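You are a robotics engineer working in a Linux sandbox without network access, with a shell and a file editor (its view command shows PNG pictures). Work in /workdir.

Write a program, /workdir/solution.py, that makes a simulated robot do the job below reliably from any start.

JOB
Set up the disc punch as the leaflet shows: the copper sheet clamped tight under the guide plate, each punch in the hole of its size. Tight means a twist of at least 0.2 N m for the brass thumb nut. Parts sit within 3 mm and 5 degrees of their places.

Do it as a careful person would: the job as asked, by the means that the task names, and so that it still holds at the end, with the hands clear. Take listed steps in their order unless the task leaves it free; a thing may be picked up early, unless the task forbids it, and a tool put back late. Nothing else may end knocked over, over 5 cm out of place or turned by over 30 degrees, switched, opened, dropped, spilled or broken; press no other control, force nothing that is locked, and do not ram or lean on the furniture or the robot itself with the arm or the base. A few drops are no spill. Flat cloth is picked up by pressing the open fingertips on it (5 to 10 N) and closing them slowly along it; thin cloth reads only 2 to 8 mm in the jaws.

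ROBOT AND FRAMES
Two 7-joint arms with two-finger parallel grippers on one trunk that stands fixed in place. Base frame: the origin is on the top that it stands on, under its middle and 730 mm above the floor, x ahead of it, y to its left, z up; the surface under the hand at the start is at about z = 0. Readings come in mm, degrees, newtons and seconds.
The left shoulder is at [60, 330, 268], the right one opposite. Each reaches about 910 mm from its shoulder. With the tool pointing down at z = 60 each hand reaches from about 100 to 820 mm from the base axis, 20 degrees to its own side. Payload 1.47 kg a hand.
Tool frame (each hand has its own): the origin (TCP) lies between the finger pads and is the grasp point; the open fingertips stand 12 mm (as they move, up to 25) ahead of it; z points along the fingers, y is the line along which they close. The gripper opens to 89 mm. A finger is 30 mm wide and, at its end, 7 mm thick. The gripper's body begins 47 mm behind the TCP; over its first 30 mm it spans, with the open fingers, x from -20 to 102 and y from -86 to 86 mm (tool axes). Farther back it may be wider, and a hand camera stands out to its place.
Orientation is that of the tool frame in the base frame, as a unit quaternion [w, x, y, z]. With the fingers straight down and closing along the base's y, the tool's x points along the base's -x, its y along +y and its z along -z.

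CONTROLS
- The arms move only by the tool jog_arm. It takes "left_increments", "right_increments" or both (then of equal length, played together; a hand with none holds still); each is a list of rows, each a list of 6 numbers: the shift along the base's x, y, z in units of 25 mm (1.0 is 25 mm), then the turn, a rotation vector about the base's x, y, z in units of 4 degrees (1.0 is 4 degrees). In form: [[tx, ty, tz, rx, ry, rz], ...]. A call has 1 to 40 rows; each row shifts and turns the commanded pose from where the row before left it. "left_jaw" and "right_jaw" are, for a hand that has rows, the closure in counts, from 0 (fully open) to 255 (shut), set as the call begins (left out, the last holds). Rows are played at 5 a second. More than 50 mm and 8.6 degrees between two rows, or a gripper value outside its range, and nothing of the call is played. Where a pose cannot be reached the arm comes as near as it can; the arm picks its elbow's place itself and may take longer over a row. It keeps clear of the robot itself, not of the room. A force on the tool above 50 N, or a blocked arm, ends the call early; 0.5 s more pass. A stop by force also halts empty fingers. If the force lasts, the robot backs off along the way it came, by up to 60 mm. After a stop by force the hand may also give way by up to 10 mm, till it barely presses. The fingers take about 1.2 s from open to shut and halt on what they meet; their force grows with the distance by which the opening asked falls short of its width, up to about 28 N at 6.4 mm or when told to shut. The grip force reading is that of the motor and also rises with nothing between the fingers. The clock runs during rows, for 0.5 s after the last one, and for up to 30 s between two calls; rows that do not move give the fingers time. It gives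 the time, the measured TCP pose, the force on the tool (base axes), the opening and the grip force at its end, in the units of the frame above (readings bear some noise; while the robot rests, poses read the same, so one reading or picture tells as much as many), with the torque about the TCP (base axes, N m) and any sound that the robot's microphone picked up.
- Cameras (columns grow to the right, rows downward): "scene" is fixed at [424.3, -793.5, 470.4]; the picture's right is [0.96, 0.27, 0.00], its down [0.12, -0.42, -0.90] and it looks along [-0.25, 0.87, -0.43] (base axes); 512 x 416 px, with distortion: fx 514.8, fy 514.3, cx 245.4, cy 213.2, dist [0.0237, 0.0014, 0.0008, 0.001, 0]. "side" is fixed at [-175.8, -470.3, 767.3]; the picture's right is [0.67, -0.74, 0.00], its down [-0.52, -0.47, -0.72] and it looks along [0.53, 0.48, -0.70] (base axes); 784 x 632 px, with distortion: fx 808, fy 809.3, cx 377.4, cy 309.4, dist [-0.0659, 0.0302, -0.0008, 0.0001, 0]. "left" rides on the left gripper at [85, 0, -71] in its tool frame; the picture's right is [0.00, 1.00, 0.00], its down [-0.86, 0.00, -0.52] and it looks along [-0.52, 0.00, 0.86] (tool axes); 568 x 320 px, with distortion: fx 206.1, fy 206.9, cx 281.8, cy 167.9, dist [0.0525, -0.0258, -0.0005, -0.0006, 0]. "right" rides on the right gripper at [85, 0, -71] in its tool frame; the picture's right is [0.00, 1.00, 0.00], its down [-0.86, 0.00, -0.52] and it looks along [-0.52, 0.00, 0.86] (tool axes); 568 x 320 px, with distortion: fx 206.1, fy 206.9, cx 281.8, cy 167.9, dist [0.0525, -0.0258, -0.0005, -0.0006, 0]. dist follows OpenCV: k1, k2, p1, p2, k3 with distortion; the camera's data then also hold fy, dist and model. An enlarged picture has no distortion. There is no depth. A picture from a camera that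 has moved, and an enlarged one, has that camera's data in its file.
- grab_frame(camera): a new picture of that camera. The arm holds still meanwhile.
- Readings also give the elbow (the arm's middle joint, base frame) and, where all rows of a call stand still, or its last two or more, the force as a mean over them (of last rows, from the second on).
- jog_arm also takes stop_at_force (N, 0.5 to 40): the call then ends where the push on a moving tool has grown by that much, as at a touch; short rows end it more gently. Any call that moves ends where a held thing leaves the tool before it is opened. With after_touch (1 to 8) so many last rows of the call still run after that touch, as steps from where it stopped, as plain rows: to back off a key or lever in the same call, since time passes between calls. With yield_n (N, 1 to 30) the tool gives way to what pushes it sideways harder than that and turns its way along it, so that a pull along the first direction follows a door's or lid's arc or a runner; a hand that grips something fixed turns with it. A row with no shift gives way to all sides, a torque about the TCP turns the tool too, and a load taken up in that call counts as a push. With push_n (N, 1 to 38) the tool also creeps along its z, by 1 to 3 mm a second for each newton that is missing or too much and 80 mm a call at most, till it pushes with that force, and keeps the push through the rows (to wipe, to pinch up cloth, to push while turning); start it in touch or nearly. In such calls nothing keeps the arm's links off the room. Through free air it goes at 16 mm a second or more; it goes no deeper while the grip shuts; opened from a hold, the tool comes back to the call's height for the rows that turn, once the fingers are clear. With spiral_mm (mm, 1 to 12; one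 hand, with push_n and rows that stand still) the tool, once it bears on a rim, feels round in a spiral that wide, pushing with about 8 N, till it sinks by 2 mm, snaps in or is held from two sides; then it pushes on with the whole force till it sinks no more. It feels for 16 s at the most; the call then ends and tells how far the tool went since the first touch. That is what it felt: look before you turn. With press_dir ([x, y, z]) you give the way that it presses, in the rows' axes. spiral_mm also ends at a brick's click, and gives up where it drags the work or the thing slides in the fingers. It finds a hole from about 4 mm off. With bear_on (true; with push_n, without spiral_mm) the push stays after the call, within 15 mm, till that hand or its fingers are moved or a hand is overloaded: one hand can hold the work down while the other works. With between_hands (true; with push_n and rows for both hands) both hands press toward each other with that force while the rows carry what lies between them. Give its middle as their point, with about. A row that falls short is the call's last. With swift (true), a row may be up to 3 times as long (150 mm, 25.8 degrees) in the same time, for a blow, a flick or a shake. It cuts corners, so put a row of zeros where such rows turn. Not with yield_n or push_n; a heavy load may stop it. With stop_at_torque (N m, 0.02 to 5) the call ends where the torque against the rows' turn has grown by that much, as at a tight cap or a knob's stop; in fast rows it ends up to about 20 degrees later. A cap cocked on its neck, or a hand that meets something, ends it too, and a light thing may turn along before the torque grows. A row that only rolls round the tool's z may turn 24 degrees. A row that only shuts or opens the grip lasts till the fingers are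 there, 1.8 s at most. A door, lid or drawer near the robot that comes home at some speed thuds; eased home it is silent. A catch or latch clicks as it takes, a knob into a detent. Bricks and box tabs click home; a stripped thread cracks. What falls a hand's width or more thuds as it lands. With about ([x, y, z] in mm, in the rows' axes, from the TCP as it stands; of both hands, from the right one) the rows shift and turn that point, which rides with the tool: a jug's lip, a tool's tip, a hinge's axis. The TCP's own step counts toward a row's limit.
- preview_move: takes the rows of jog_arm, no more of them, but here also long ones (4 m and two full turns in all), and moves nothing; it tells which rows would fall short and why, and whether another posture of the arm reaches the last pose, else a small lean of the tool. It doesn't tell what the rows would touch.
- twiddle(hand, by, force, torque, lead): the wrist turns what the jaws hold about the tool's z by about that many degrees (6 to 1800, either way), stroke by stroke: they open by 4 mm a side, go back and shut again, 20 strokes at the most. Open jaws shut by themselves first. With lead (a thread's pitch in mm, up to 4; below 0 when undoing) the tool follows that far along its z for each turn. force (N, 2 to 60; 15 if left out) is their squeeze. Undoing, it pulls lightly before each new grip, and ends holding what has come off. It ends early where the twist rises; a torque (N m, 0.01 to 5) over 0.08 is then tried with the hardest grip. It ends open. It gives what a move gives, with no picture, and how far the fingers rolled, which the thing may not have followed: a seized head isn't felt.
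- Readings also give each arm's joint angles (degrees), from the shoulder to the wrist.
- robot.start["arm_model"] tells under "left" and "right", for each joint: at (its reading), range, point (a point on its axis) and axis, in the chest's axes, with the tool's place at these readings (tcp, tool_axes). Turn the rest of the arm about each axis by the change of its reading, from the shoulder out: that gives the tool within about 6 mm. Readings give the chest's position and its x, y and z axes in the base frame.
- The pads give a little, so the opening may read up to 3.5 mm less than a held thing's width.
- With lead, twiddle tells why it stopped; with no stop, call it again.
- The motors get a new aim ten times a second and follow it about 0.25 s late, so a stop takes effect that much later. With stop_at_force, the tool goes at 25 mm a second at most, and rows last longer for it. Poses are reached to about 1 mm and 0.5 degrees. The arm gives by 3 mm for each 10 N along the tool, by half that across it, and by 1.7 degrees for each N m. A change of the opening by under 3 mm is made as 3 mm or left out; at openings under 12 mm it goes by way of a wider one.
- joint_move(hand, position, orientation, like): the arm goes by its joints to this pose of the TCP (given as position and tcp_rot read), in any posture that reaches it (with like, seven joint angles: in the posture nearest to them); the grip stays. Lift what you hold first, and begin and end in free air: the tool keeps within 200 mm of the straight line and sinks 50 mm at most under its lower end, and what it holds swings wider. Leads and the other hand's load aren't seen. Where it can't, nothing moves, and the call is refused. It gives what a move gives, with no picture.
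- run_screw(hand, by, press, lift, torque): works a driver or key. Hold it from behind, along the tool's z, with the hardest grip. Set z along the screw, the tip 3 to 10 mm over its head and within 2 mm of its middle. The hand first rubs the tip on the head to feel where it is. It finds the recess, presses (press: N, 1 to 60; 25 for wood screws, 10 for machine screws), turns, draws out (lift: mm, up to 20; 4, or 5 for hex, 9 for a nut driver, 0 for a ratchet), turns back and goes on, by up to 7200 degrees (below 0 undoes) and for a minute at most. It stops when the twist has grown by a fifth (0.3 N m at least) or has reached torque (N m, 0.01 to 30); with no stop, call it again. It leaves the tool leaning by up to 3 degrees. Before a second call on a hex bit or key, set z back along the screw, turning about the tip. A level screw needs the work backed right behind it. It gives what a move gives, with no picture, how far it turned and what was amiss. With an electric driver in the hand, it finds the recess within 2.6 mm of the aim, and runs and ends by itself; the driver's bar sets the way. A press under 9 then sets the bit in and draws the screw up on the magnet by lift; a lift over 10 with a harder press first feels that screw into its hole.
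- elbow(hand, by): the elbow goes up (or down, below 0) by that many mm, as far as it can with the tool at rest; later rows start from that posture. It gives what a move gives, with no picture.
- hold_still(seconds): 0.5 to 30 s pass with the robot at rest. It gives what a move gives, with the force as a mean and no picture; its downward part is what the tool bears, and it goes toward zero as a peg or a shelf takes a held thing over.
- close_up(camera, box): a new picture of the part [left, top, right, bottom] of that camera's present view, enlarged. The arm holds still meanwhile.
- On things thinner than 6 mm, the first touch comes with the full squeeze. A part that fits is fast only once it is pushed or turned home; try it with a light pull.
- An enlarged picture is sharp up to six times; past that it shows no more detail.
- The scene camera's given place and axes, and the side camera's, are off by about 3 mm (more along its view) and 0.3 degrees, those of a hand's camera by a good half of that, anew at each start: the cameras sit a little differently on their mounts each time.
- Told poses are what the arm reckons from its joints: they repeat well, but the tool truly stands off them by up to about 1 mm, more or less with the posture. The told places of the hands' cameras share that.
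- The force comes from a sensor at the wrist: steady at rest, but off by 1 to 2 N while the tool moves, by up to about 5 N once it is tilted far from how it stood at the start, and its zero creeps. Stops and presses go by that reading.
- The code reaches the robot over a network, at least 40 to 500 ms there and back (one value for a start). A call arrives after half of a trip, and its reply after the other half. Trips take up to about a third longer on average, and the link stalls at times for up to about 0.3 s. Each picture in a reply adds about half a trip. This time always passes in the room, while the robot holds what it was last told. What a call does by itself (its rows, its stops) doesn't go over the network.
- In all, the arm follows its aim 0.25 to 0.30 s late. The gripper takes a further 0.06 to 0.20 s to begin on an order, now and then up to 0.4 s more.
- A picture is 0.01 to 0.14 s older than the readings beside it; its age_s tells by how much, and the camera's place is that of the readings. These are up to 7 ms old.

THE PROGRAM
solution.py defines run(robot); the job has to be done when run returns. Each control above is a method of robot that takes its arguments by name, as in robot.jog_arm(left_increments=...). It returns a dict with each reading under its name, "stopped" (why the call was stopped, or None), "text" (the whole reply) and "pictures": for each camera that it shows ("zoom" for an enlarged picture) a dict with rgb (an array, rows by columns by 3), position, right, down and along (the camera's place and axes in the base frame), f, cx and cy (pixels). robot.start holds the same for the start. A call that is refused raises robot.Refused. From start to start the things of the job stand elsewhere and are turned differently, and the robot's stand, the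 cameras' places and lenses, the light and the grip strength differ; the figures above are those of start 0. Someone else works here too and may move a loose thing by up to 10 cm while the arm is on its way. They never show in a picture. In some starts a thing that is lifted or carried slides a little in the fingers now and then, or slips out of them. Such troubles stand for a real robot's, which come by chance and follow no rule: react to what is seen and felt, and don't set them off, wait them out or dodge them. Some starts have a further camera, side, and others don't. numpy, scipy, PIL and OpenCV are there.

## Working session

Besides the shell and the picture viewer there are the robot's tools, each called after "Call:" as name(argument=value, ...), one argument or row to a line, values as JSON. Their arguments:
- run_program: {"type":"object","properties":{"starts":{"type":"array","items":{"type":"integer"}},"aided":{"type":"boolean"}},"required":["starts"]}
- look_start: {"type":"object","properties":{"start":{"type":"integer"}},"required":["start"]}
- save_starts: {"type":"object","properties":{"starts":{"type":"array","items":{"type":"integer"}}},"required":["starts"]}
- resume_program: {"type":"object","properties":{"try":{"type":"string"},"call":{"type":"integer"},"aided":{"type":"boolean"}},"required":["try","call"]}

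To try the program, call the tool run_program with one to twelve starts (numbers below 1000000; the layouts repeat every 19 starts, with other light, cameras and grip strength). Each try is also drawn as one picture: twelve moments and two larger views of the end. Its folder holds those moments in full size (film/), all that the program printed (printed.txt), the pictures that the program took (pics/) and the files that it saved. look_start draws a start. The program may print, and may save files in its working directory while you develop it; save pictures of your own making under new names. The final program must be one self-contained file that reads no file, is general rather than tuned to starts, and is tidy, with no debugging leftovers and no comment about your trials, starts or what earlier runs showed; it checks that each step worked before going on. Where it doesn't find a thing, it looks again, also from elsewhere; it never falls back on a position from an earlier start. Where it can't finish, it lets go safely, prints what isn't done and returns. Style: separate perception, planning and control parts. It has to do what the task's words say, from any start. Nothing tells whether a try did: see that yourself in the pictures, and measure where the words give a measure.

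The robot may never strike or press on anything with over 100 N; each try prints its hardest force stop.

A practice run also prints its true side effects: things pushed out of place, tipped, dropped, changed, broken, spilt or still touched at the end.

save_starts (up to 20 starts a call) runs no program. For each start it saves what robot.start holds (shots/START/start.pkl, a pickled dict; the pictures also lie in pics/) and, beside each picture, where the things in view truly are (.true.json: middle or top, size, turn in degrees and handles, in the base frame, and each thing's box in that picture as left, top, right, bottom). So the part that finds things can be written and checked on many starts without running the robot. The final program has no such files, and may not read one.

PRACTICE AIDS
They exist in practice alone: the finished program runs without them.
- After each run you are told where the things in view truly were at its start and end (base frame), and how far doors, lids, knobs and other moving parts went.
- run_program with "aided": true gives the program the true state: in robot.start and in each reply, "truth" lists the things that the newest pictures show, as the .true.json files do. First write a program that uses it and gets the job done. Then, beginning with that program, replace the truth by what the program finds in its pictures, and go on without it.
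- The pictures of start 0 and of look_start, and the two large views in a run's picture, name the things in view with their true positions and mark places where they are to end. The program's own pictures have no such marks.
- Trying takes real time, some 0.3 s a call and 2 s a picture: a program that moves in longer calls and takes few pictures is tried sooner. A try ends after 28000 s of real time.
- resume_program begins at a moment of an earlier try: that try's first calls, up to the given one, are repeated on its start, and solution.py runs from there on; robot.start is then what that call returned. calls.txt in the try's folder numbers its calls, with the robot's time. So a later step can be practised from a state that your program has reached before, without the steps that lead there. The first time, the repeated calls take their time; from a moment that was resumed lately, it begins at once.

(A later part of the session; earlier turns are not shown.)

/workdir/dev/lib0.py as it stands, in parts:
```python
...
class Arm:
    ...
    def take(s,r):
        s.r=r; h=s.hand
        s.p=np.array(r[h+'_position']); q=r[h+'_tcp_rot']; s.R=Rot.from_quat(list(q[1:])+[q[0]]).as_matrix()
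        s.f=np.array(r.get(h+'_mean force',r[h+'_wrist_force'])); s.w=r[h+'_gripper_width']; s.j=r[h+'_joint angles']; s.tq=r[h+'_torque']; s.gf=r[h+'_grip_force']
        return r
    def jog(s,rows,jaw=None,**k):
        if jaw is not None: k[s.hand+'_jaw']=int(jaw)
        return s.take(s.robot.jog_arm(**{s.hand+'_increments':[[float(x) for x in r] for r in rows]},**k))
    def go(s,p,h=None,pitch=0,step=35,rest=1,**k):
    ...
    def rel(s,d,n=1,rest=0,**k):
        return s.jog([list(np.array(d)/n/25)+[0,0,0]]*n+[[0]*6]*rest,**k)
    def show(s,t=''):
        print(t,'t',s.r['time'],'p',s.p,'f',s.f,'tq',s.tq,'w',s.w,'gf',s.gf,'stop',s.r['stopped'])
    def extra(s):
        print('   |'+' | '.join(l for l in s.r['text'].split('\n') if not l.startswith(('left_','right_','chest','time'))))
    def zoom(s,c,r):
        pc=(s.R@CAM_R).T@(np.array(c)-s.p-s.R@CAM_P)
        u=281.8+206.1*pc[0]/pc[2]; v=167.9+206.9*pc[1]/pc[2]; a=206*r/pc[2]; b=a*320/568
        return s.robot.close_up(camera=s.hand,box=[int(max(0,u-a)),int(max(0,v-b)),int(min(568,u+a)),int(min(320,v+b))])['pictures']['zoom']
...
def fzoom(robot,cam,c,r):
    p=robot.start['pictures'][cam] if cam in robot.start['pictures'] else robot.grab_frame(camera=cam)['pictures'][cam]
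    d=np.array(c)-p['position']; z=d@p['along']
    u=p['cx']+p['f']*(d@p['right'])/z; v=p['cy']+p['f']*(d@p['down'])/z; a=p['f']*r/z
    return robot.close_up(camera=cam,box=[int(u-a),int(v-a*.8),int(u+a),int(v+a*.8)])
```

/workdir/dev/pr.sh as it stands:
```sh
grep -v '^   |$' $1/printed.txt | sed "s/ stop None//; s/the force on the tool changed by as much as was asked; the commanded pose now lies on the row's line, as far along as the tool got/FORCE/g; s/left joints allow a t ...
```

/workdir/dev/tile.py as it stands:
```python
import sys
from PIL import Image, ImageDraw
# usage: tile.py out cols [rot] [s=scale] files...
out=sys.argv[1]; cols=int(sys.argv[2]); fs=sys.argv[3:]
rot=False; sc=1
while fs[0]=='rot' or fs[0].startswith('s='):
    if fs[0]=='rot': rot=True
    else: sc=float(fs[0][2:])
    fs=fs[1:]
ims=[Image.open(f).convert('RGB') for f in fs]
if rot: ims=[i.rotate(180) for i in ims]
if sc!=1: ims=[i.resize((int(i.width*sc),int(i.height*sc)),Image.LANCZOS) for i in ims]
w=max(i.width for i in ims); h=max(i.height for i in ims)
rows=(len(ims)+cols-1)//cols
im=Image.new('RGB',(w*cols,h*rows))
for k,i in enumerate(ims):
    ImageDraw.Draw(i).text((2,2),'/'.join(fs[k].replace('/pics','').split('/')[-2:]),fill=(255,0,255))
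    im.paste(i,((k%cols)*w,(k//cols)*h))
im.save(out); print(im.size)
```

View /workdir/v/a.png

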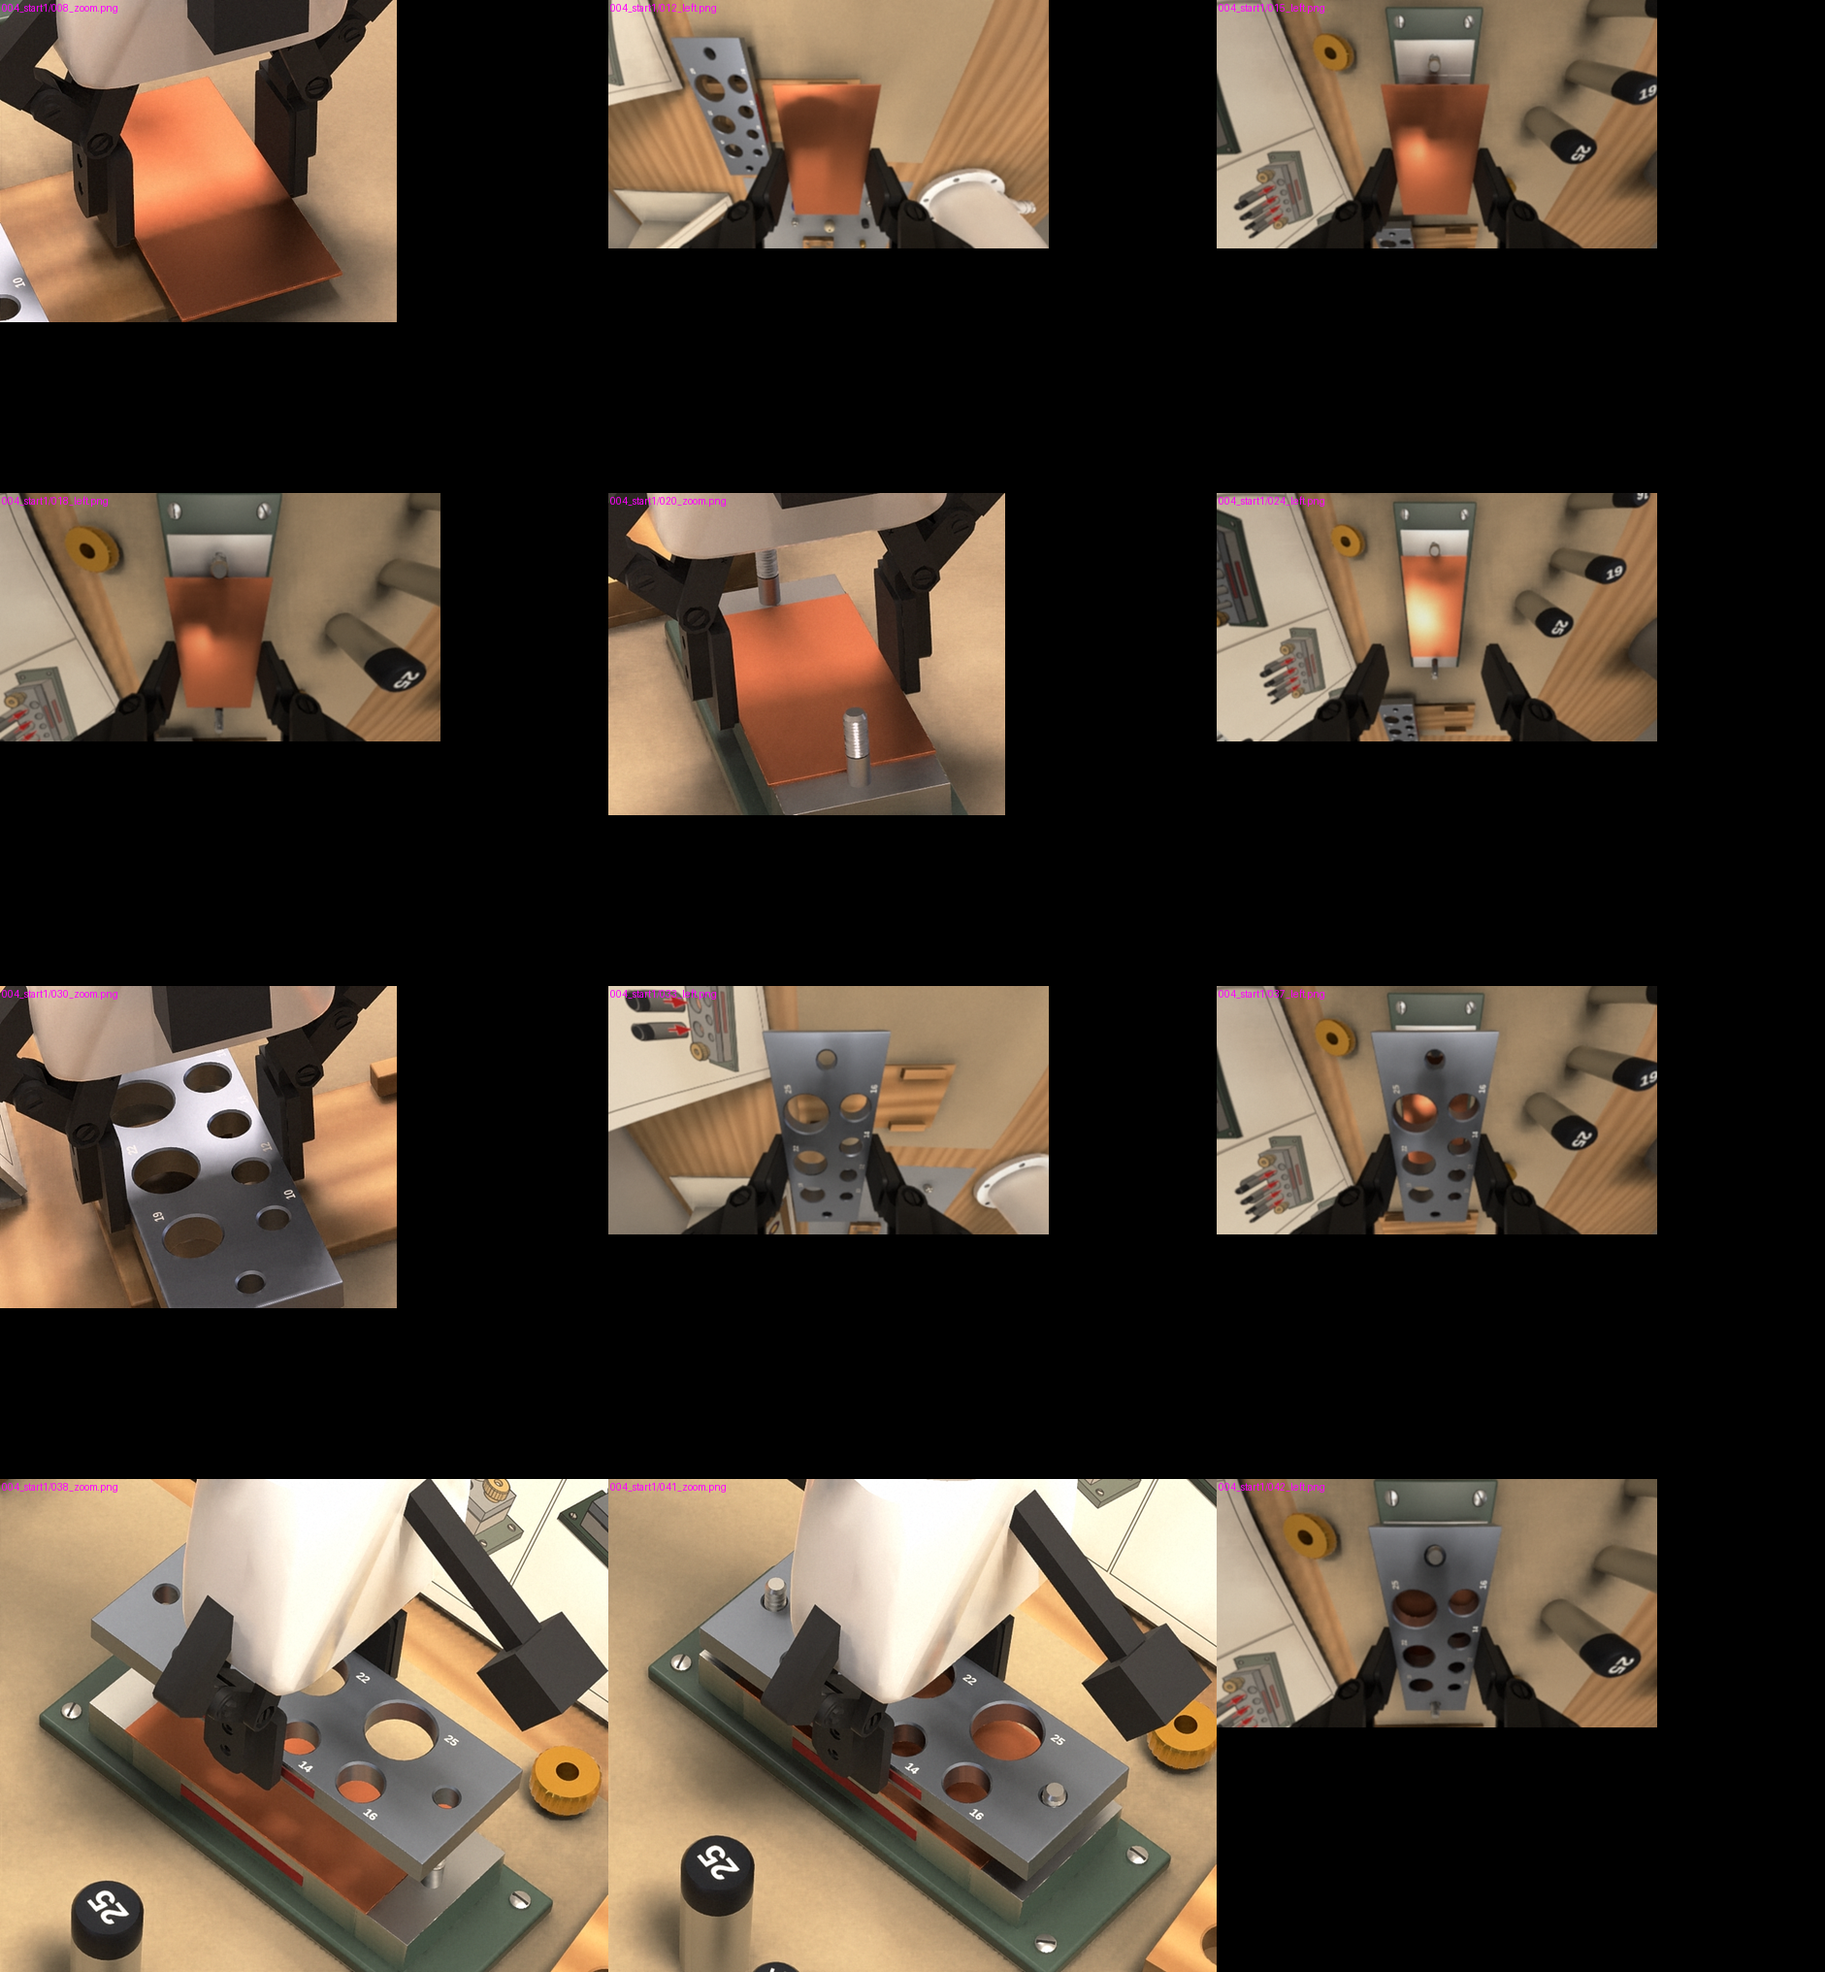

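```bash
cd /workdir && cat dev/lib0.py - > solution.py <<'E'
def run(robot):
    L=Arm(robot,'left'); R=Arm(robot,'right')
    J=lambda w:int(round(255*(1-w/88.8)))
    def T(*n): print([(t['name'][:9],t['centre'],t['yaw'],t['tilt'],t['foot_top_z']) for t in robot.grab_frame(camera='left')['truth'] if t['name'].startswith(n)])
    L.rel([0,0,-10],n=10,stop_at_force=8); L.show('touch'); L.extra()
    L.jog([[0]*6],jaw=J(70)); L.show(); L.go([318.4,-47.7,110],90); T('cop','gui')
    # nut
    L.go([225.5,41.7,110],0,jaw=J(45))
    L.go([225.5,41.7,29],0); L.jog([[0]*6]*2,jaw=255); L.show('grip nut'); fzoom(robot,'scene',L.p-[0,0,15],50)
    L.go([225.5,41.7,110],rest=3); L.show(); L.zoom(L.p-[0,0,20],40)
    L.go([318.4,18.3,110]); L.go([318.4,18.3,92]); L.show(); L.zoom(L.p-[0,0,30],50); fzoom(robot,'scene',L.p-[0,0,25],50)
    L.rel([0,0,-25],n=20,stop_at_force=5); L.show('touch'); L.extra(); L.zoom(L.p-[0,0,30],50); fzoom(robot,'scene',L.p-[0,0,25],50); T('bra')
    for i in range(4):
        L.take(robot.twiddle(hand='left',by=720,torque=0.3,lead=1.25)); L.show('tw'); L.extra(); T('bra')
        if L.r['stopped']: break
    L.zoom(L.p-[0,0,30],50); fzoom(robot,'scene',L.p-[0,0,25],50)
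    print({k:v for k,v in L.r.items() if k not in ('truth','text') and not k.startswith('right')})
    print(' '*2000)
E
```

```text
(no output)
```

Call:
resume_program(
  try="004_start1",
  call=35,
  aided=true,
)

```text
start 1: the program ran to its end; ended at 64 s after 26 calls; force stops 0; side effects: none; picture: runs/005_start1/film.png
truly, at the start (base frame, mm): copper sheet middle [279.0, 186.0, 17.0], turned -88.0 degrees; guide plate middle [379.0, 189.0, 21.0], turned -88.0 degrees; ten millimetre punch middle [334.0, -222.0, 35.0], turned -82.0 degrees; twelve millimetre punch middle [344.0, -294.0, 35.0], turned -82.0 degrees; fourteen millimetre punch middle [339.0, -258.0, 35.0], turned -82.0 degrees; sixteen millimetre punch middle [195.0, -148.0, 30.0], turned 14.0 degrees; nineteen millimetre punch middle [190.0, -101.0, 30.0], turned -153.0 degrees; twenty-two millimetre punch middle [253.0, -241.0, 30.0], turned -147.0 degrees; twenty-five millimetre punch middle [211.0, -55.0, 30.0], turned 80.0 degrees; brass thumb nut middle [226.0, 41.0, 9.0], turned 95.0 degrees; brass thumb nut middle [397.0, -117.0, 9.0], turned 32.0 degrees; punch stand middle [360.0, -237.0, 10.0], turned -82.0 degrees; punch leaflet middle [532.0, -48.0, 133.0], turned -90.0 degrees; blue t-shirt middle [288.0, -548.0, 27.0], its own corners (two of the hem, then the upper outer ends) [[337.0, -493.0, 39.0], [338.0, -644.0, 6.0], [192.0, -563.0, 5.0], [320.0, -474.0, 31.0]], the middle of its top edge [333.0, -482.0, 6.0], 25% lying open; plate rest middle [329.0, 188.0, 8.0], turned -88.0 degrees; shirt tray middle [190.0, -556.0, 20.0], turned -90.0 degrees
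truly, at the end (base frame, mm): copper sheet middle [319.0, -48.0, 27.0], turned -90.0 degrees; guide plate middle [318.0, -49.0, 33.0], turned -90.0 degrees; ten millimetre punch middle [334.0, -222.0, 35.0], turned -82.0 degrees; twelve millimetre punch middle [344.0, -294.0, 35.0], turned -82.0 degrees; fourteen millimetre punch middle [339.0, -258.0, 35.0], turned -82.0 degrees; sixteen millimetre punch middle [195.0, -148.0, 30.0], turned 14.0 degrees; nineteen millimetre punch middle [190.0, -101.0, 30.0], turned -153.0 degrees; twenty-two millimetre punch middle [253.0, -241.0, 30.0], turned -147.0 degrees; twenty-five millimetre punch middle [211.0, -55.0, 30.0], turned 80.0 degrees; brass thumb nut middle [225.0, 47.0, 9.0], turned 108.0 degrees; brass thumb nut middle [397.0, -117.0, 9.0], turned 32.0 degrees; plate rest middle [329.0, 188.0, 8.0], turned -88.0 degrees; punch leaflet middle [532.0, -48.0, 133.0], turned -90.0 degrees; punch stand middle [360.0, -237.0, 10.0], turned -82.0 degrees; blue barrel bead middle [325.0, 353.0, 9.0], turned -90.0 degrees; green round bead middle [263.0, 352.0, 8.0], turned -90.0 degrees
position': [318.6, 18.1, 77.5], 'left_tcp_rot': [-0.001, 0.003, 1.0, 0.0], 'left_wrist_force': [-0.2, 0.5, 0.2], 'left_mean force': [-0.2, 0.54, 0.16], 'left_torque': [-0.05, 0.0, 0.0], 'left_gripper_width': 0.0, 'left_grip_force': 21.0, 'left_joint angles': [11.1, 3.7, 39.0, 141.6, -3.9, 35.6, -127.0], 'left_elbow': [112.1, 286.1, 557.9], 'chest position': [0.0, 0.1, 268.0], 'chest axes': [[1.0, 0.0, 0.0], [0.0, 1.0, 0.0], [0.0, 0.0, 1.0]], 'fingers rolled': 0.0, 'strokes': 0, 'pictures': {}}
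```

```bash
cd /workdir && sh dev/pr.sh runs/005_start1 400; P=runs/005_start1/pics; ls $P/*zoom.png | xargs python3 dev/tile.py v/a.png 4 s=0.6
```

```text
touch t 43.0 p [318.5 -48.2 54.7] f [-0.5 -0.1 -5.6] tq [-0.04, -0.04, -0.02] w 56.0 gf 27.9 stop stopped in row 5 (left hand): FORCE
 |turn: [180.0, -210.0] | stopped in row 5 (left hand): FORCE
 t 44.2 p [319. -47.8 54.9] f [-0.41 0.24 -1.34] tq [-0.02, -0.05, 0.0] w 69.9 gf 0.1
[('copper sh', [319.0, -48.0, 27.0], -90.0, 0, [26.0, 27.0]), ('guide pla', [318.0, -49.0, 33.0], -90.0, 0, [27.0, 38.0])]
grip nut t 52.3 p [225.4 42. 29.5] f [-0.31 0.26 0.12] tq [-0.05, -0.03, 0.0] w 26.1 gf 27.8
 t 54.0 p [225.5 41.4 109.7] f [ 0.06 0.05 -0.14] tq [0.0, 0.01, 0.0] w 0.0 gf 10.1 stop stopped in row 6 (left hand): the held thing left the tool; the commanded pose is now the measured one
 t 56.9 p [318.3 17.6 92.1] f [-0.1 0. 0.1] tq [0.0, -0.02, 0.0] w 0.0 gf 21.3
touch t 60.7 p [318.6 18.1 77.5] f [-0.2 0.5 0.5] tq [-0.05, 0.0, 0.01] w 0.0 gf 20.7 stop stopped in row 15 (left hand): FORCE
 |turn: [50.0, -300.0] | stopped in row 15 (left hand): FORCE
[('brass thu', [225.0, 47.0, 9.0], 108.0, 0, [0.0, 17.0]), ('brass thu', [397.0, -117.0, 9.0], 32.0, 0, [0.0, 17.0])]
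tw t 63.4 p [318.6 18.1 77.5] f [-0.2 0.54 0.16] tq [-0.05, 0.0, 0.0] w 0.0 gf 21.0 stop the jaws are shut, and hold nothing
 |fingers rolled: 0.0 | strokes: 0 | stopped: the jaws are shut, and hold nothing
[('brass thu', [225.0, 47.0, 9.0], 108.0, 0, [0.0, 17.0]), ('brass thu', [397.0, -117.0, 9.0], 32.0, 0, [0.0, 17.0])]
{'stopped': 'the jaws are shut, and hold nothing', 'time': 63.4, 'left_position': [318.6, 18.1, 77.5], 'left_tcp_rot': [-0.001, 0.003, 1.0, 0.0], 'left_wrist_force': [-0.2, 0.5, 0.2], 'left_mean force': [-0.2, 0.54, 0.16], 'left_torque': [-0.05, 0.0, 0.0], 'left_gripper_width': 0.0, 'left_grip_force': 21.0, 'left_joint angles': [11.1, 3.7, 39.0, 141.6, -3.9, 35.6, -127.0], 'left_elbow': [112.1, 28
 
(1360, 498)
```

View /workdir/v/a.png

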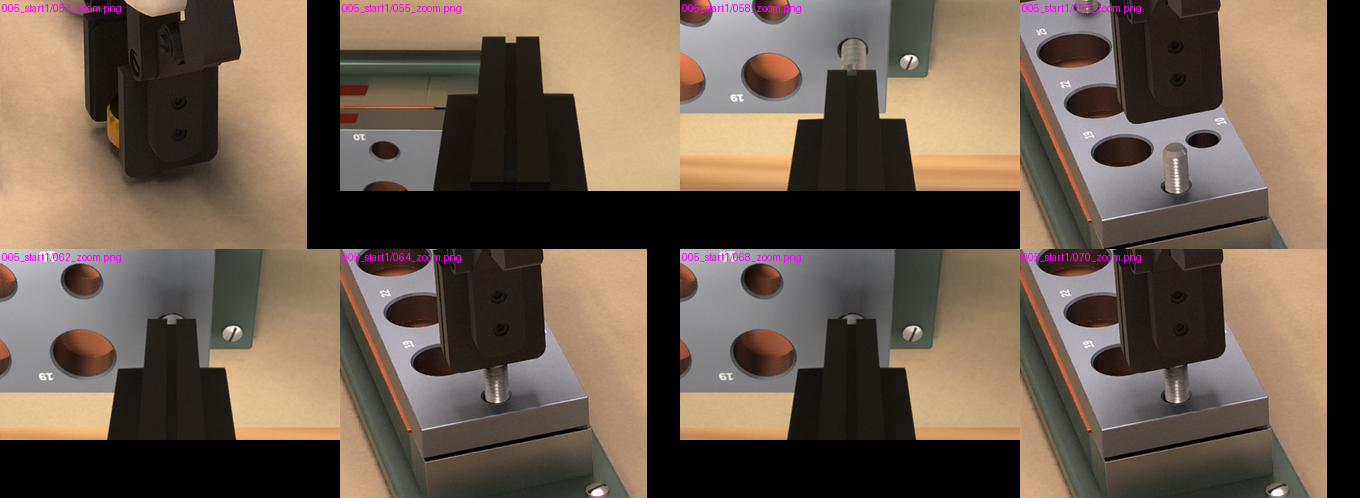

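```bash
cd /workdir && tail -3 runs/005_start1/calls.txt; cat dev/lib0.py - > solution.py <<'E'
def run(robot):
    L=Arm(robot,'left'); R=Arm(robot,'right')
    J=lambda w:int(round(255*(1-w/88.8)))
    def T(*n): print([(t['name'][:9],t['centre'],t['yaw'],t['tilt'],t['foot_top_z']) for t in robot.grab_frame(camera='left')['truth'] if t['name'].startswith(n)])
    L.go([318.4,18.3,110]);
    # nut
    L.go([224.5,47.7,110],0,jaw=J(45))
    L.go([224.5,47.7,29],0); L.jog([[0]*6]*2,jaw=255); L.show('grip nut')
    L.go([225.5,47.7,110],rest=3); L.show(); L.zoom(L.p-[0,0,20],40)
    L.go([318.4,18.3,110]); L.go([318.4,18.3,92]); L.show(); L.zoom(L.p-[0,0,30],50); fzoom(robot,'scene',L.p-[0,0,25],50)
    L.rel([0,0,-25],n=20,stop_at_force=5); L.show('touch'); L.extra(); L.zoom(L.p-[0,0,30],50); fzoom(robot,'scene',L.p-[0,0,25],50); T('bra')
    for i in range(6):
        L.take(robot.twiddle(hand='left',by=720,torque=0.3,lead=1.25)); L.show('tw'); L.extra(); T('bra'); print(L.j)
        if L.r['stopped']: break
    L.zoom(L.p-[0,0,30],50); fzoom(robot,'scene',L.p-[0,0,25],50)
    print({k:v for k,v in L.r.items() if k not in ('truth','text') and not k.startswith(('right','left','chest'))})
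    print(' '*2000+'.')
E
```

```text
59 63.5 s close_up
60 63.7 s grab_frame
61 63.8 s close_up
```

Call:
resume_program(
  try="005_start1",
  call=58,
  aided=true,
)

```text
start 1: the program ran to its end; ended at 129 s after 21 calls; force stops 0; side effects: die nut is still touched; picture: runs/006_start1/film.png
truly, at the start (base frame, mm): copper sheet middle [279.0, 186.0, 17.0], turned -88.0 degrees; guide plate middle [379.0, 189.0, 21.0], turned -88.0 degrees; ten millimetre punch middle [334.0, -222.0, 35.0], turned -82.0 degrees; twelve millimetre punch middle [344.0, -294.0, 35.0], turned -82.0 degrees; fourteen millimetre punch middle [339.0, -258.0, 35.0], turned -82.0 degrees; sixteen millimetre punch middle [195.0, -148.0, 30.0], turned 14.0 degrees; nineteen millimetre punch middle [190.0, -101.0, 30.0], turned -153.0 degrees; twenty-two millimetre punch middle [253.0, -241.0, 30.0], turned -147.0 degrees; twenty-five millimetre punch middle [211.0, -55.0, 30.0], turned 80.0 degrees; brass thumb nut middle [226.0, 41.0, 9.0], turned 95.0 degrees; brass thumb nut middle [397.0, -117.0, 9.0], turned 32.0 degrees; punch stand middle [360.0, -237.0, 10.0], turned -82.0 degrees; punch leaflet middle [532.0, -48.0, 133.0], turned -90.0 degrees; blue t-shirt middle [288.0, -548.0, 27.0], its own corners (two of the hem, then the upper outer ends) [[337.0, -493.0, 39.0], [338.0, -644.0, 6.0], [192.0, -563.0, 5.0], [320.0, -474.0, 31.0]], the middle of its top edge [333.0, -482.0, 6.0], 25% lying open; plate rest middle [329.0, 188.0, 8.0], turned -88.0 degrees; shirt tray middle [190.0, -556.0, 20.0], turned -90.0 degrees
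truly, at the end (base frame, mm): copper sheet middle [319.0, -48.0, 27.0], turned -90.0 degrees; guide plate middle [318.0, -49.0, 33.0], turned -90.0 degrees; ten millimetre punch middle [334.0, -222.0, 35.0], turned -82.0 degrees; twelve millimetre punch middle [344.0, -294.0, 35.0], turned -82.0 degrees; fourteen millimetre punch middle [339.0, -258.0, 35.0], turned -82.0 degrees; sixteen millimetre punch middle [195.0, -148.0, 30.0], turned 14.0 degrees; nineteen millimetre punch middle [190.0, -101.0, 30.0], turned -153.0 degrees; twenty-two millimetre punch middle [253.0, -241.0, 30.0], turned -147.0 degrees; twenty-five millimetre punch middle [211.0, -55.0, 30.0], turned 80.0 degrees; brass thumb nut middle [318.0, 18.0, 52.0], turned 97.0 degrees; brass thumb nut middle [397.0, -117.0, 9.0], turned 32.0 degrees; plate rest middle [329.0, 188.0, 8.0], turned -88.0 degrees; punch leaflet middle [532.0, -48.0, 133.0], turned -90.0 degrees; punch stand middle [360.0, -237.0, 10.0], turned -82.0 degrees; blue barrel bead middle [325.0, 353.0, 9.0], turned -90.0 degrees; green round bead middle [263.0, 352.0, 8.0], turned -90.0 degrees
]
tw t 128.9 p [318.1  18.2  84.4] f [-0.11  0.11  0.32] tq [0.0, 0.0, 0.0] w 0.0 gf 22.7 stop the jaws are shut, and hold nothing
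   |fingers rolled: 0.0 | strokes: 0 | stopped: the jaws are shut, and hold nothing
[('brass thu', [318.0, 18.0, 52.0], 97.0, 0, [43.0, 60.0]), ('brass thu', [397.0, -117.0, 9.0], 32.0, 0, [0.0, 17.0])]
[17.4, 2.1, 32.9, 141.5, -1.7, 36.7, -128.2]
{'stopped': 'the jaws are shut, and hold nothing', 'time': 128.9, 'fingers rolled': 0.0, 'strokes': 0, 'pictures': {}}
                                                                                                                                                                                                                                                                                                                                                                                                                                                                                                                                                                                                                                                                                                                                                                                                                                                                                                                                                                                                                                                                                                                                                                                                                                                                                                                                                                                                                                                                                                                                                                                                                                                                                                                                                                                                                                                                                                                                                                                                                                                                                .
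```

```bash
cd /workdir; sh dev/pr.sh runs/006_start1 400; P=runs/006_start1/pics; ls $P/*zoom.png | xargs python3 dev/tile.py v/a.png 4 s=0.7
```

```text
grip nut t 118.8 p [224.4 48.1 29.3] f [-0.05 0.26 -0.07] tq [-0.04, -0.01, 0.0] w 0.0 gf 22.4
 t 120.8 p [226.1 47.9 110.1] f [-0.02 0.26 -0.18] tq [-0.04, -0.02, 0.0] w 0.0 gf 22.5
 t 123.7 p [318.2 18.1 92.3] f [-0.2 0.1 -0.1] tq [-0.02, -0.03, 0.0] w 0.0 gf 22.8
touch t 126.3 p [318.1 18.2 84.4] f [-0.1 0. 0.4] tq [0.0, 0.0, 0.0] w 0.0 gf 22.7 stop stopped in row 9 (left hand): FORCE
 |turn: [40.0, -300.0] | stopped in row 9 (left hand): FORCE
[('brass thu', [318.0, 18.0, 52.0], 97.0, 0, [43.0, 60.0]), ('brass thu', [397.0, -117.0, 9.0], 32.0, 0, [0.0, 17.0])]
tw t 128.9 p [318.1 18.2 84.4] f [-0.11 0.11 0.32] tq [0.0, 0.0, 0.0] w 0.0 gf 22.7 stop the jaws are shut, and hold nothing
 |fingers rolled: 0.0 | strokes: 0 | stopped: the jaws are shut, and hold nothing
[('brass thu', [318.0, 18.0, 52.0], 97.0, 0, [43.0, 60.0]), ('brass thu', [397.0, -117.0, 9.0], 32.0, 0, [0.0, 17.0])]
[17.4, 2.1, 32.9, 141.5, -1.7, 36.7, -128.2]
{'stopped': 'the jaws are shut, and hold nothing', 'time': 128.9, 'fingers rolled': 0.0, 'strokes': 0, 'pictures': {}}
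 .
(1588, 582)
```

View /workdir/v/a.png

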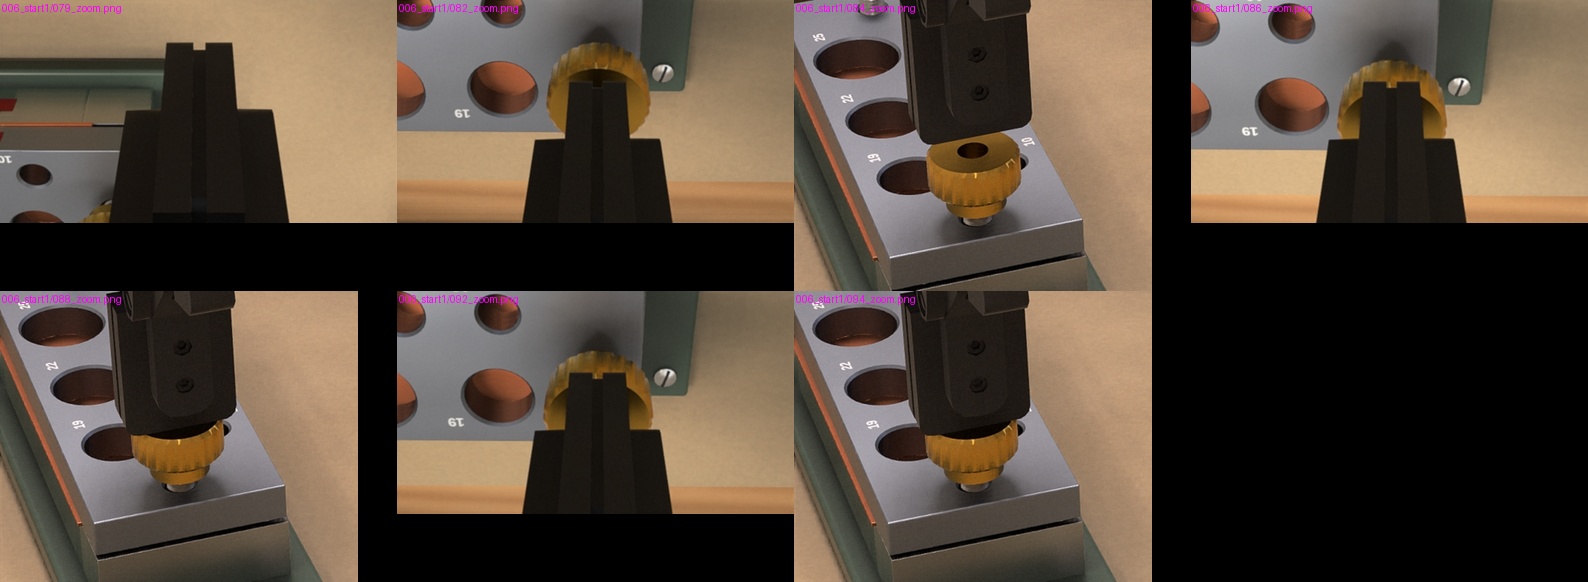

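```bash
cd /workdir && tail -1 runs/006_start1/calls.txt; cat dev/lib0.py - > solution.py <<'E'
def run(robot):
    L=Arm(robot,'left'); R=Arm(robot,'right')
    J=lambda w:int(round(255*(1-w/88.8)))
    def T(*n): print([(t['name'][:9],t['centre'],t['yaw'],t['tilt'],t['foot_top_z']) for t in robot.grab_frame(camera='left')['truth'] if t['name'].startswith(n)])
    L.go([318.4,18.3,110]); L.jog([[0]*6],jaw=J(36)); L.go([318.4,18.3,72]);
    for i in range(6):
        t0=time.time()
        L.take(robot.twiddle(hand='left',by=1800,torque=0.3,lead=1.25)); L.show('tw'); L.extra(); T('bra'); print(L.j,time.time()-t0)
        print({k:v for k,v in L.r.items() if k not in ('truth','text') and not k.startswith(('right','left','chest'))})
        if L.r['stopped']: break
    L.h=np.degrees(np.arctan2(-L.R[1,0],-L.R[0,0])); print(L.h)
    L.jog([[0]*6]*3,jaw=255); L.show('grip')
    for i in range(6):
        L.jog([[0,0,0,0,0,-.5]]+[[0]*6]*2); L.show('turn')
        if abs(L.tq[2])>.4: break
    T('bra')
    L.jog([[0]*6]*3,jaw=J(36)); L.show('open')
    L.h=np.degrees(np.arctan2(-L.R[1,0],-L.R[0,0])); print(L.h)
    L.go([318.4,18.3,120]);
    # nut
    L.go([396.7,-116.5,120],0,jaw=J(45))
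    L.go([396.7,-116.5,29],0); L.jog([[0]*6]*2,jaw=255); L.show('grip nut')
    L.go([396.7,-116.5,110],rest=3); L.show(); L.zoom(L.p-[0,0,20],40)
    L.go([318.4,-113.7,110]); L.go([318.4,-113.7,92]); L.show(); L.zoom(L.p-[0,0,30],50); 
    L.rel([0,0,-25],n=20,stop_at_force=5); L.show('touch'); L.extra(); L.zoom(L.p-[0,0,30],50); fzoom(robot,'side',L.p-[0,0,25],70); T('bra')
    for i in range(6):
        L.take(robot.twiddle(hand='left',by=1800,torque=0.3,lead=1.25)); L.show('tw'); L.extra(); T('bra'); print(L.j)
        if L.r['stopped']: break
    L.zoom(L.p-[0,0,30],50); fzoom(robot,'side',L.p-[0,0,25],70)
    print('.'*600)
E
```

```text
79 129.3 s close_up
```

Call:
resume_program(
  try="006_start1",
  call=76,
  aided=true,
)

```text
start 1: the program ran to its end; ended at 283 s after 35 calls; force stops 0; side effects: none; picture: runs/007_start1/film.png
truly, at the start (base frame, mm): copper sheet middle [279.0, 186.0, 17.0], turned -88.0 degrees; guide plate middle [379.0, 189.0, 21.0], turned -88.0 degrees; ten millimetre punch middle [334.0, -222.0, 35.0], turned -82.0 degrees; twelve millimetre punch middle [344.0, -294.0, 35.0], turned -82.0 degrees; fourteen millimetre punch middle [339.0, -258.0, 35.0], turned -82.0 degrees; sixteen millimetre punch middle [195.0, -148.0, 30.0], turned 14.0 degrees; nineteen millimetre punch middle [190.0, -101.0, 30.0], turned -153.0 degrees; twenty-two millimetre punch middle [253.0, -241.0, 30.0], turned -147.0 degrees; twenty-five millimetre punch middle [211.0, -55.0, 30.0], turned 80.0 degrees; brass thumb nut middle [226.0, 41.0, 9.0], turned 95.0 degrees; brass thumb nut middle [397.0, -117.0, 9.0], turned 32.0 degrees; punch stand middle [360.0, -237.0, 10.0], turned -82.0 degrees; punch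 leaflet middle [532.0, -48.0, 133.0], turned -90.0 degrees; blue t-shirt middle [288.0, -548.0, 27.0], its own corners (two of the hem, then the upper outer ends) [[337.0, -493.0, 39.0], [338.0, -644.0, 6.0], [192.0, -563.0, 5.0], [320.0, -474.0, 31.0]], the middle of its top edge [333.0, -482.0, 6.0], 25% lying open; plate rest middle [329.0, 188.0, 8.0], turned -88.0 degrees; shirt tray middle [190.0, -556.0, 20.0], turned -90.0 degrees
truly, at the end (base frame, mm): copper sheet middle [318.0, -48.0, 27.0], turned -90.0 degrees; guide plate middle [318.0, -49.0, 33.0], turned -90.0 degrees; ten millimetre punch middle [334.0, -222.0, 35.0], turned -82.0 degrees; twelve millimetre punch middle [344.0, -294.0, 35.0], turned -82.0 degrees; fourteen millimetre punch middle [339.0, -258.0, 35.0], turned -82.0 degrees; sixteen millimetre punch middle [195.0, -148.0, 30.0], turned 14.0 degrees; nineteen millimetre punch middle [190.0, -101.0, 30.0], turned -153.0 degrees; twenty-two millimetre punch middle [253.0, -241.0, 30.0], turned -147.0 degrees; twenty-five millimetre punch middle [211.0, -55.0, 30.0], turned 80.0 degrees; brass thumb nut middle [318.0, 18.0, 47.0], turned 12.0 degrees; brass thumb nut middle [372.0, -117.0, 9.0], turned 61.0 degrees; punch stand middle [360.0, -237.0, 10.0], turned -82.0 degrees; punch leaflet middle [532.0, -48.0, 133.0], turned -90.0 degrees; plate rest middle [329.0, 188.0, 8.0], turned -88.0 degrees; blue t-shirt middle [288.0, -548.0, 27.0], its own corners (two of the hem, then the upper outer ends) [[337.0, -493.0, 39.0], [338.0, -644.0, 6.0], [192.0, -563.0, 5.0], [320.0, -474.0, 31.0]], the middle of its top edge [333.0, -482.0, 6.0], 25% lying open; shirt tray middle [190.0, -556.0, 20.0], turned -90.0 degrees
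0.01, -0.05, 0.14] w 25.5 gf 28.5 stop None
turn t 258.2 p [318.3  18.   65.2] f [-0.1   0.09 -0.01] tq [-0.1, 0.1, 0.16] w 25.5 gf 27.7 stop None
turn t 259.4 p [318.3  18.   65.2] f [ 0.1  -0.19  0.39] tq [0.03, -0.04, 0.16] w 26.1 gf 27.9 stop None
turn t 260.6 p [318.4  17.9  65.1] f [ 0.38 -0.27  0.22] tq [-0.04, 0.01, 0.04] w 26.1 gf 28.0 stop None
[('brass thu', [318.0, 18.0, 47.0], 12.0, 0, [38.0, 55.0]), ('brass thu', [397.0, -117.0, 9.0], 32.0, 0, [0.0, 17.0])]
open t 262.3 p [318.4  17.9  65.1] f [ 0.22 -0.1  -0.18] tq [0.0, 0.03, 0.0] w 35.7 gf 0.0 stop None
132.3540939362537
grip nut t 271.3 p [ 395.7 -116.7   28.9] f [0.04 0.53 0.24] tq [-0.06, 0.01, 0.0] w 26.1 gf 27.4 stop None
 t 273.3 p [ 397.2 -116.2  109.4] f [ 0.3   0.16 -0.64] tq [-0.02, 0.06, 0.0] w 26.1 gf 27.9 stop None
 t 275.8 p [ 318.7 -113.9   92.2] f [ 0.1  0.  -0.2] tq [0.01, 0.01, 0.0] w 0.0 gf 21.2 stop None
touch t 279.6 p [ 318.8 -114.1   77.3] f [0.3 0.3 0.7] tq [-0.05, -0.01, 0.0] w 0.0 gf 21.0 stop stopped in row 15 (left hand): the force on the tool changed by as much as was asked; the commanded pose now lies on the row's line, as far along as the tool got
   |left joints allow a turn about the tool's z of: [90.0, -300.0] | stopped in row 15 (left hand): the force on the tool changed by as much as was asked; the commanded pose now lies on the row's line, as far along as the tool got
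[('brass thu', [318.0, 18.0, 47.0], 12.0, 0, [38.0, 55.0]), ('brass thu', [372.0, -117.0, 9.0], 61.0, 0, [0.0, 17.0])]
tw t 282.2 p [ 318.7 -113.9   77.3] f [-0.03  0.37  0.38] tq [-0.05, -0.01, 0.0] w 0.0 gf 21.3 stop the jaws are shut, and hold nothing
   |fingers rolled: 0.0 | strokes: 0 | stopped: the jaws are shut, and hold nothing
[('brass thu', [318.0, 18.0, 47.0], 12.0, 0, [38.0, 55.0]), ('brass thu', [372.0, -117.0, 9.0], 61.0, 0, [0.0, 17.0])]
[24.4, 25.0, 37.4, 116.9, -21.3, 44.8, -105.4]
........................................................................................................................................................................................................................................................................................................................................................................................................................................................................................................................................................................................................................
```

```bash
cd /workdir; sh dev/pr.sh runs/007_start1 400; P=runs/007_start1/pics; ls $P/*zoom.png | xargs python3 dev/tile.py v/a.png 3 s=0.7
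```

```text
tw t 194.0 p [318.4 17.9 68.1] f [ 0.18 0.29 -0.46] tq [-0.06, 0.02, 0.0] w 38.3 gf 0.0
 |fingers rolled: 930.0 | strokes: 6
[('brass thu', [318.0, 18.0, 49.0], -111.0, 0, [40.0, 57.0]), ('brass thu', [397.0, -117.0, 9.0], 32.0, 0, [0.0, 17.0])]
[15.7, 4.7, 34.4, 142.5, -5.4, 32.9, -155.6] 45.54703164100647
{'stopped': None, 'time': 194.0, 'fingers rolled': 930.0, 'strokes': 6, 'pictures': {}}
tw t 251.4 p [318.2 18.1 65.2] f [-0.11 -0.2 0.12] tq [0.04, -0.03, 0.0] w 38.3 gf 0.3 stop the twist at the wrist rose to the torque asked for
 |fingers rolled: 593.0 | strokes: 6 | stopped: the twist at the wrist rose to the torque asked for
[('brass thu', [318.0, 18.0, 47.0], 13.0, 0, [38.0, 55.0]), ('brass thu', [397.0, -117.0, 9.0], 32.0, 0, [0.0, 17.0])]
[26.2, 4.9, 24.0, 142.3, -4.1, 32.9, 18.1] 67.83109903335571
{'stopped': 'the twist at the wrist rose to the torque asked for', 'time': 251.4, 'fingers rolled': 593.0, 'strokes': 6, 'pictures': {}}
144.4708201571587
grip t 253.4 p [318.2 18.1 65.2] f [-0.07 -0.14 0.18] tq [0.08, -0.12, 0.06] w 25.2 gf 28.0
turn t 254.6 p [318.3 18. 65.2] f [ 0.2 -0.64 0.07] tq [-0.12, 0.16, 0.25] w 25.5 gf 28.1
turn t 255.8 p [318.3 18. 65.2] f [-0.03 -0.1 0.52] tq [-0.03, -0.03, 0.28] w 25.5 gf 27.4
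turn t 257.0 p [318.3 18. 65.2] f [-0.08 -0.11 0.15] tq [-0.01, -0.05, 0.14] w 25.5 gf 28.5
turn t 258.2 p [318.3 18. 65.2] f [-0.1 0.09 -0.01] tq [-0.1, 0.1, 0.16] w 25.5 gf 27.7
turn t 259.4 p [318.3 18. 65.2] f [ 0.1 -0.19 0.39] tq [0.03, -0.04, 0.16] w 26.1 gf 27.9
turn t 260.6 p [318.4 17.9 65.1] f [ 0.38 -0.27 0.22] tq [-0.04, 0.01, 0.04] w 26.1 gf 28.0
[('brass thu', [318.0, 18.0, 47.0], 12.0, 0, [38.0, 55.0]), ('brass thu', [397.0, -117.0, 9.0], 32.0, 0, [0.0, 17.0])]
open t 262.3 p [318.4 17.9 65.1] f [ 0.22 -0.1 -0.18] tq [0.0, 0.03, 0.0] w 35.7 gf 0.0
132.3540939362537
grip nut t 271.3 p [ 395.7 -116.7 28.9] f [0.04 0.53 0.24] tq [-0.06, 0.01, 0.0] w 26.1 gf 27.4
 t 273.3 p [ 397.2 -116.2 109.4] f [ 0.3 0.16 -0.64] tq [-0.02, 0.06, 0.0] w 26.1 gf 27.9
 t 275.8 p [ 318.7 -113.9 92.2] f [ 0.1 0. -0.2] tq [0.01, 0.01, 0.0] w 0.0 gf 21.2
touch t 279.6 p [ 318.8 -114.1 77.3] f [0.3 0.3 0.7] tq [-0.05, -0.01, 0.0] w 0.0 gf 21.0 stop stopped in row 15 (left hand): FORCE
 |turn: [90.0, -300.0] | stopped in row 15 (left hand): FORCE
[('brass thu', [318.0, 18.0, 47.0], 12.0, 0, [38.0, 55.0]), ('brass thu', [372.0, -117.0, 9.0], 61.0, 0, [0.0, 17.0])]
tw t 282.2 p [ 318.7 -113.9 77.3] f [-0.03 0.37 0.38] tq [-0.05, -0.01, 0.0] w 0.0 gf 21.3 stop the jaws are shut, and hold nothing
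 |fingers rolled: 0.0 | strokes: 0 | stopped: the jaws are shut, and hold nothing
[('brass thu', [318.0, 18.0, 47.0], 12.0, 0, [38.0, 55.0]), ('brass thu', [372.0, -117.0, 9.0], 61.0, 0, [0.0, 17.0])]
[24.4, 25.0, 37.4, 116.9, -21.3, 44.8, -105.4]
................................................................................................................................................................................................................................................................................................................................................................................................................
(1644, 890)
```

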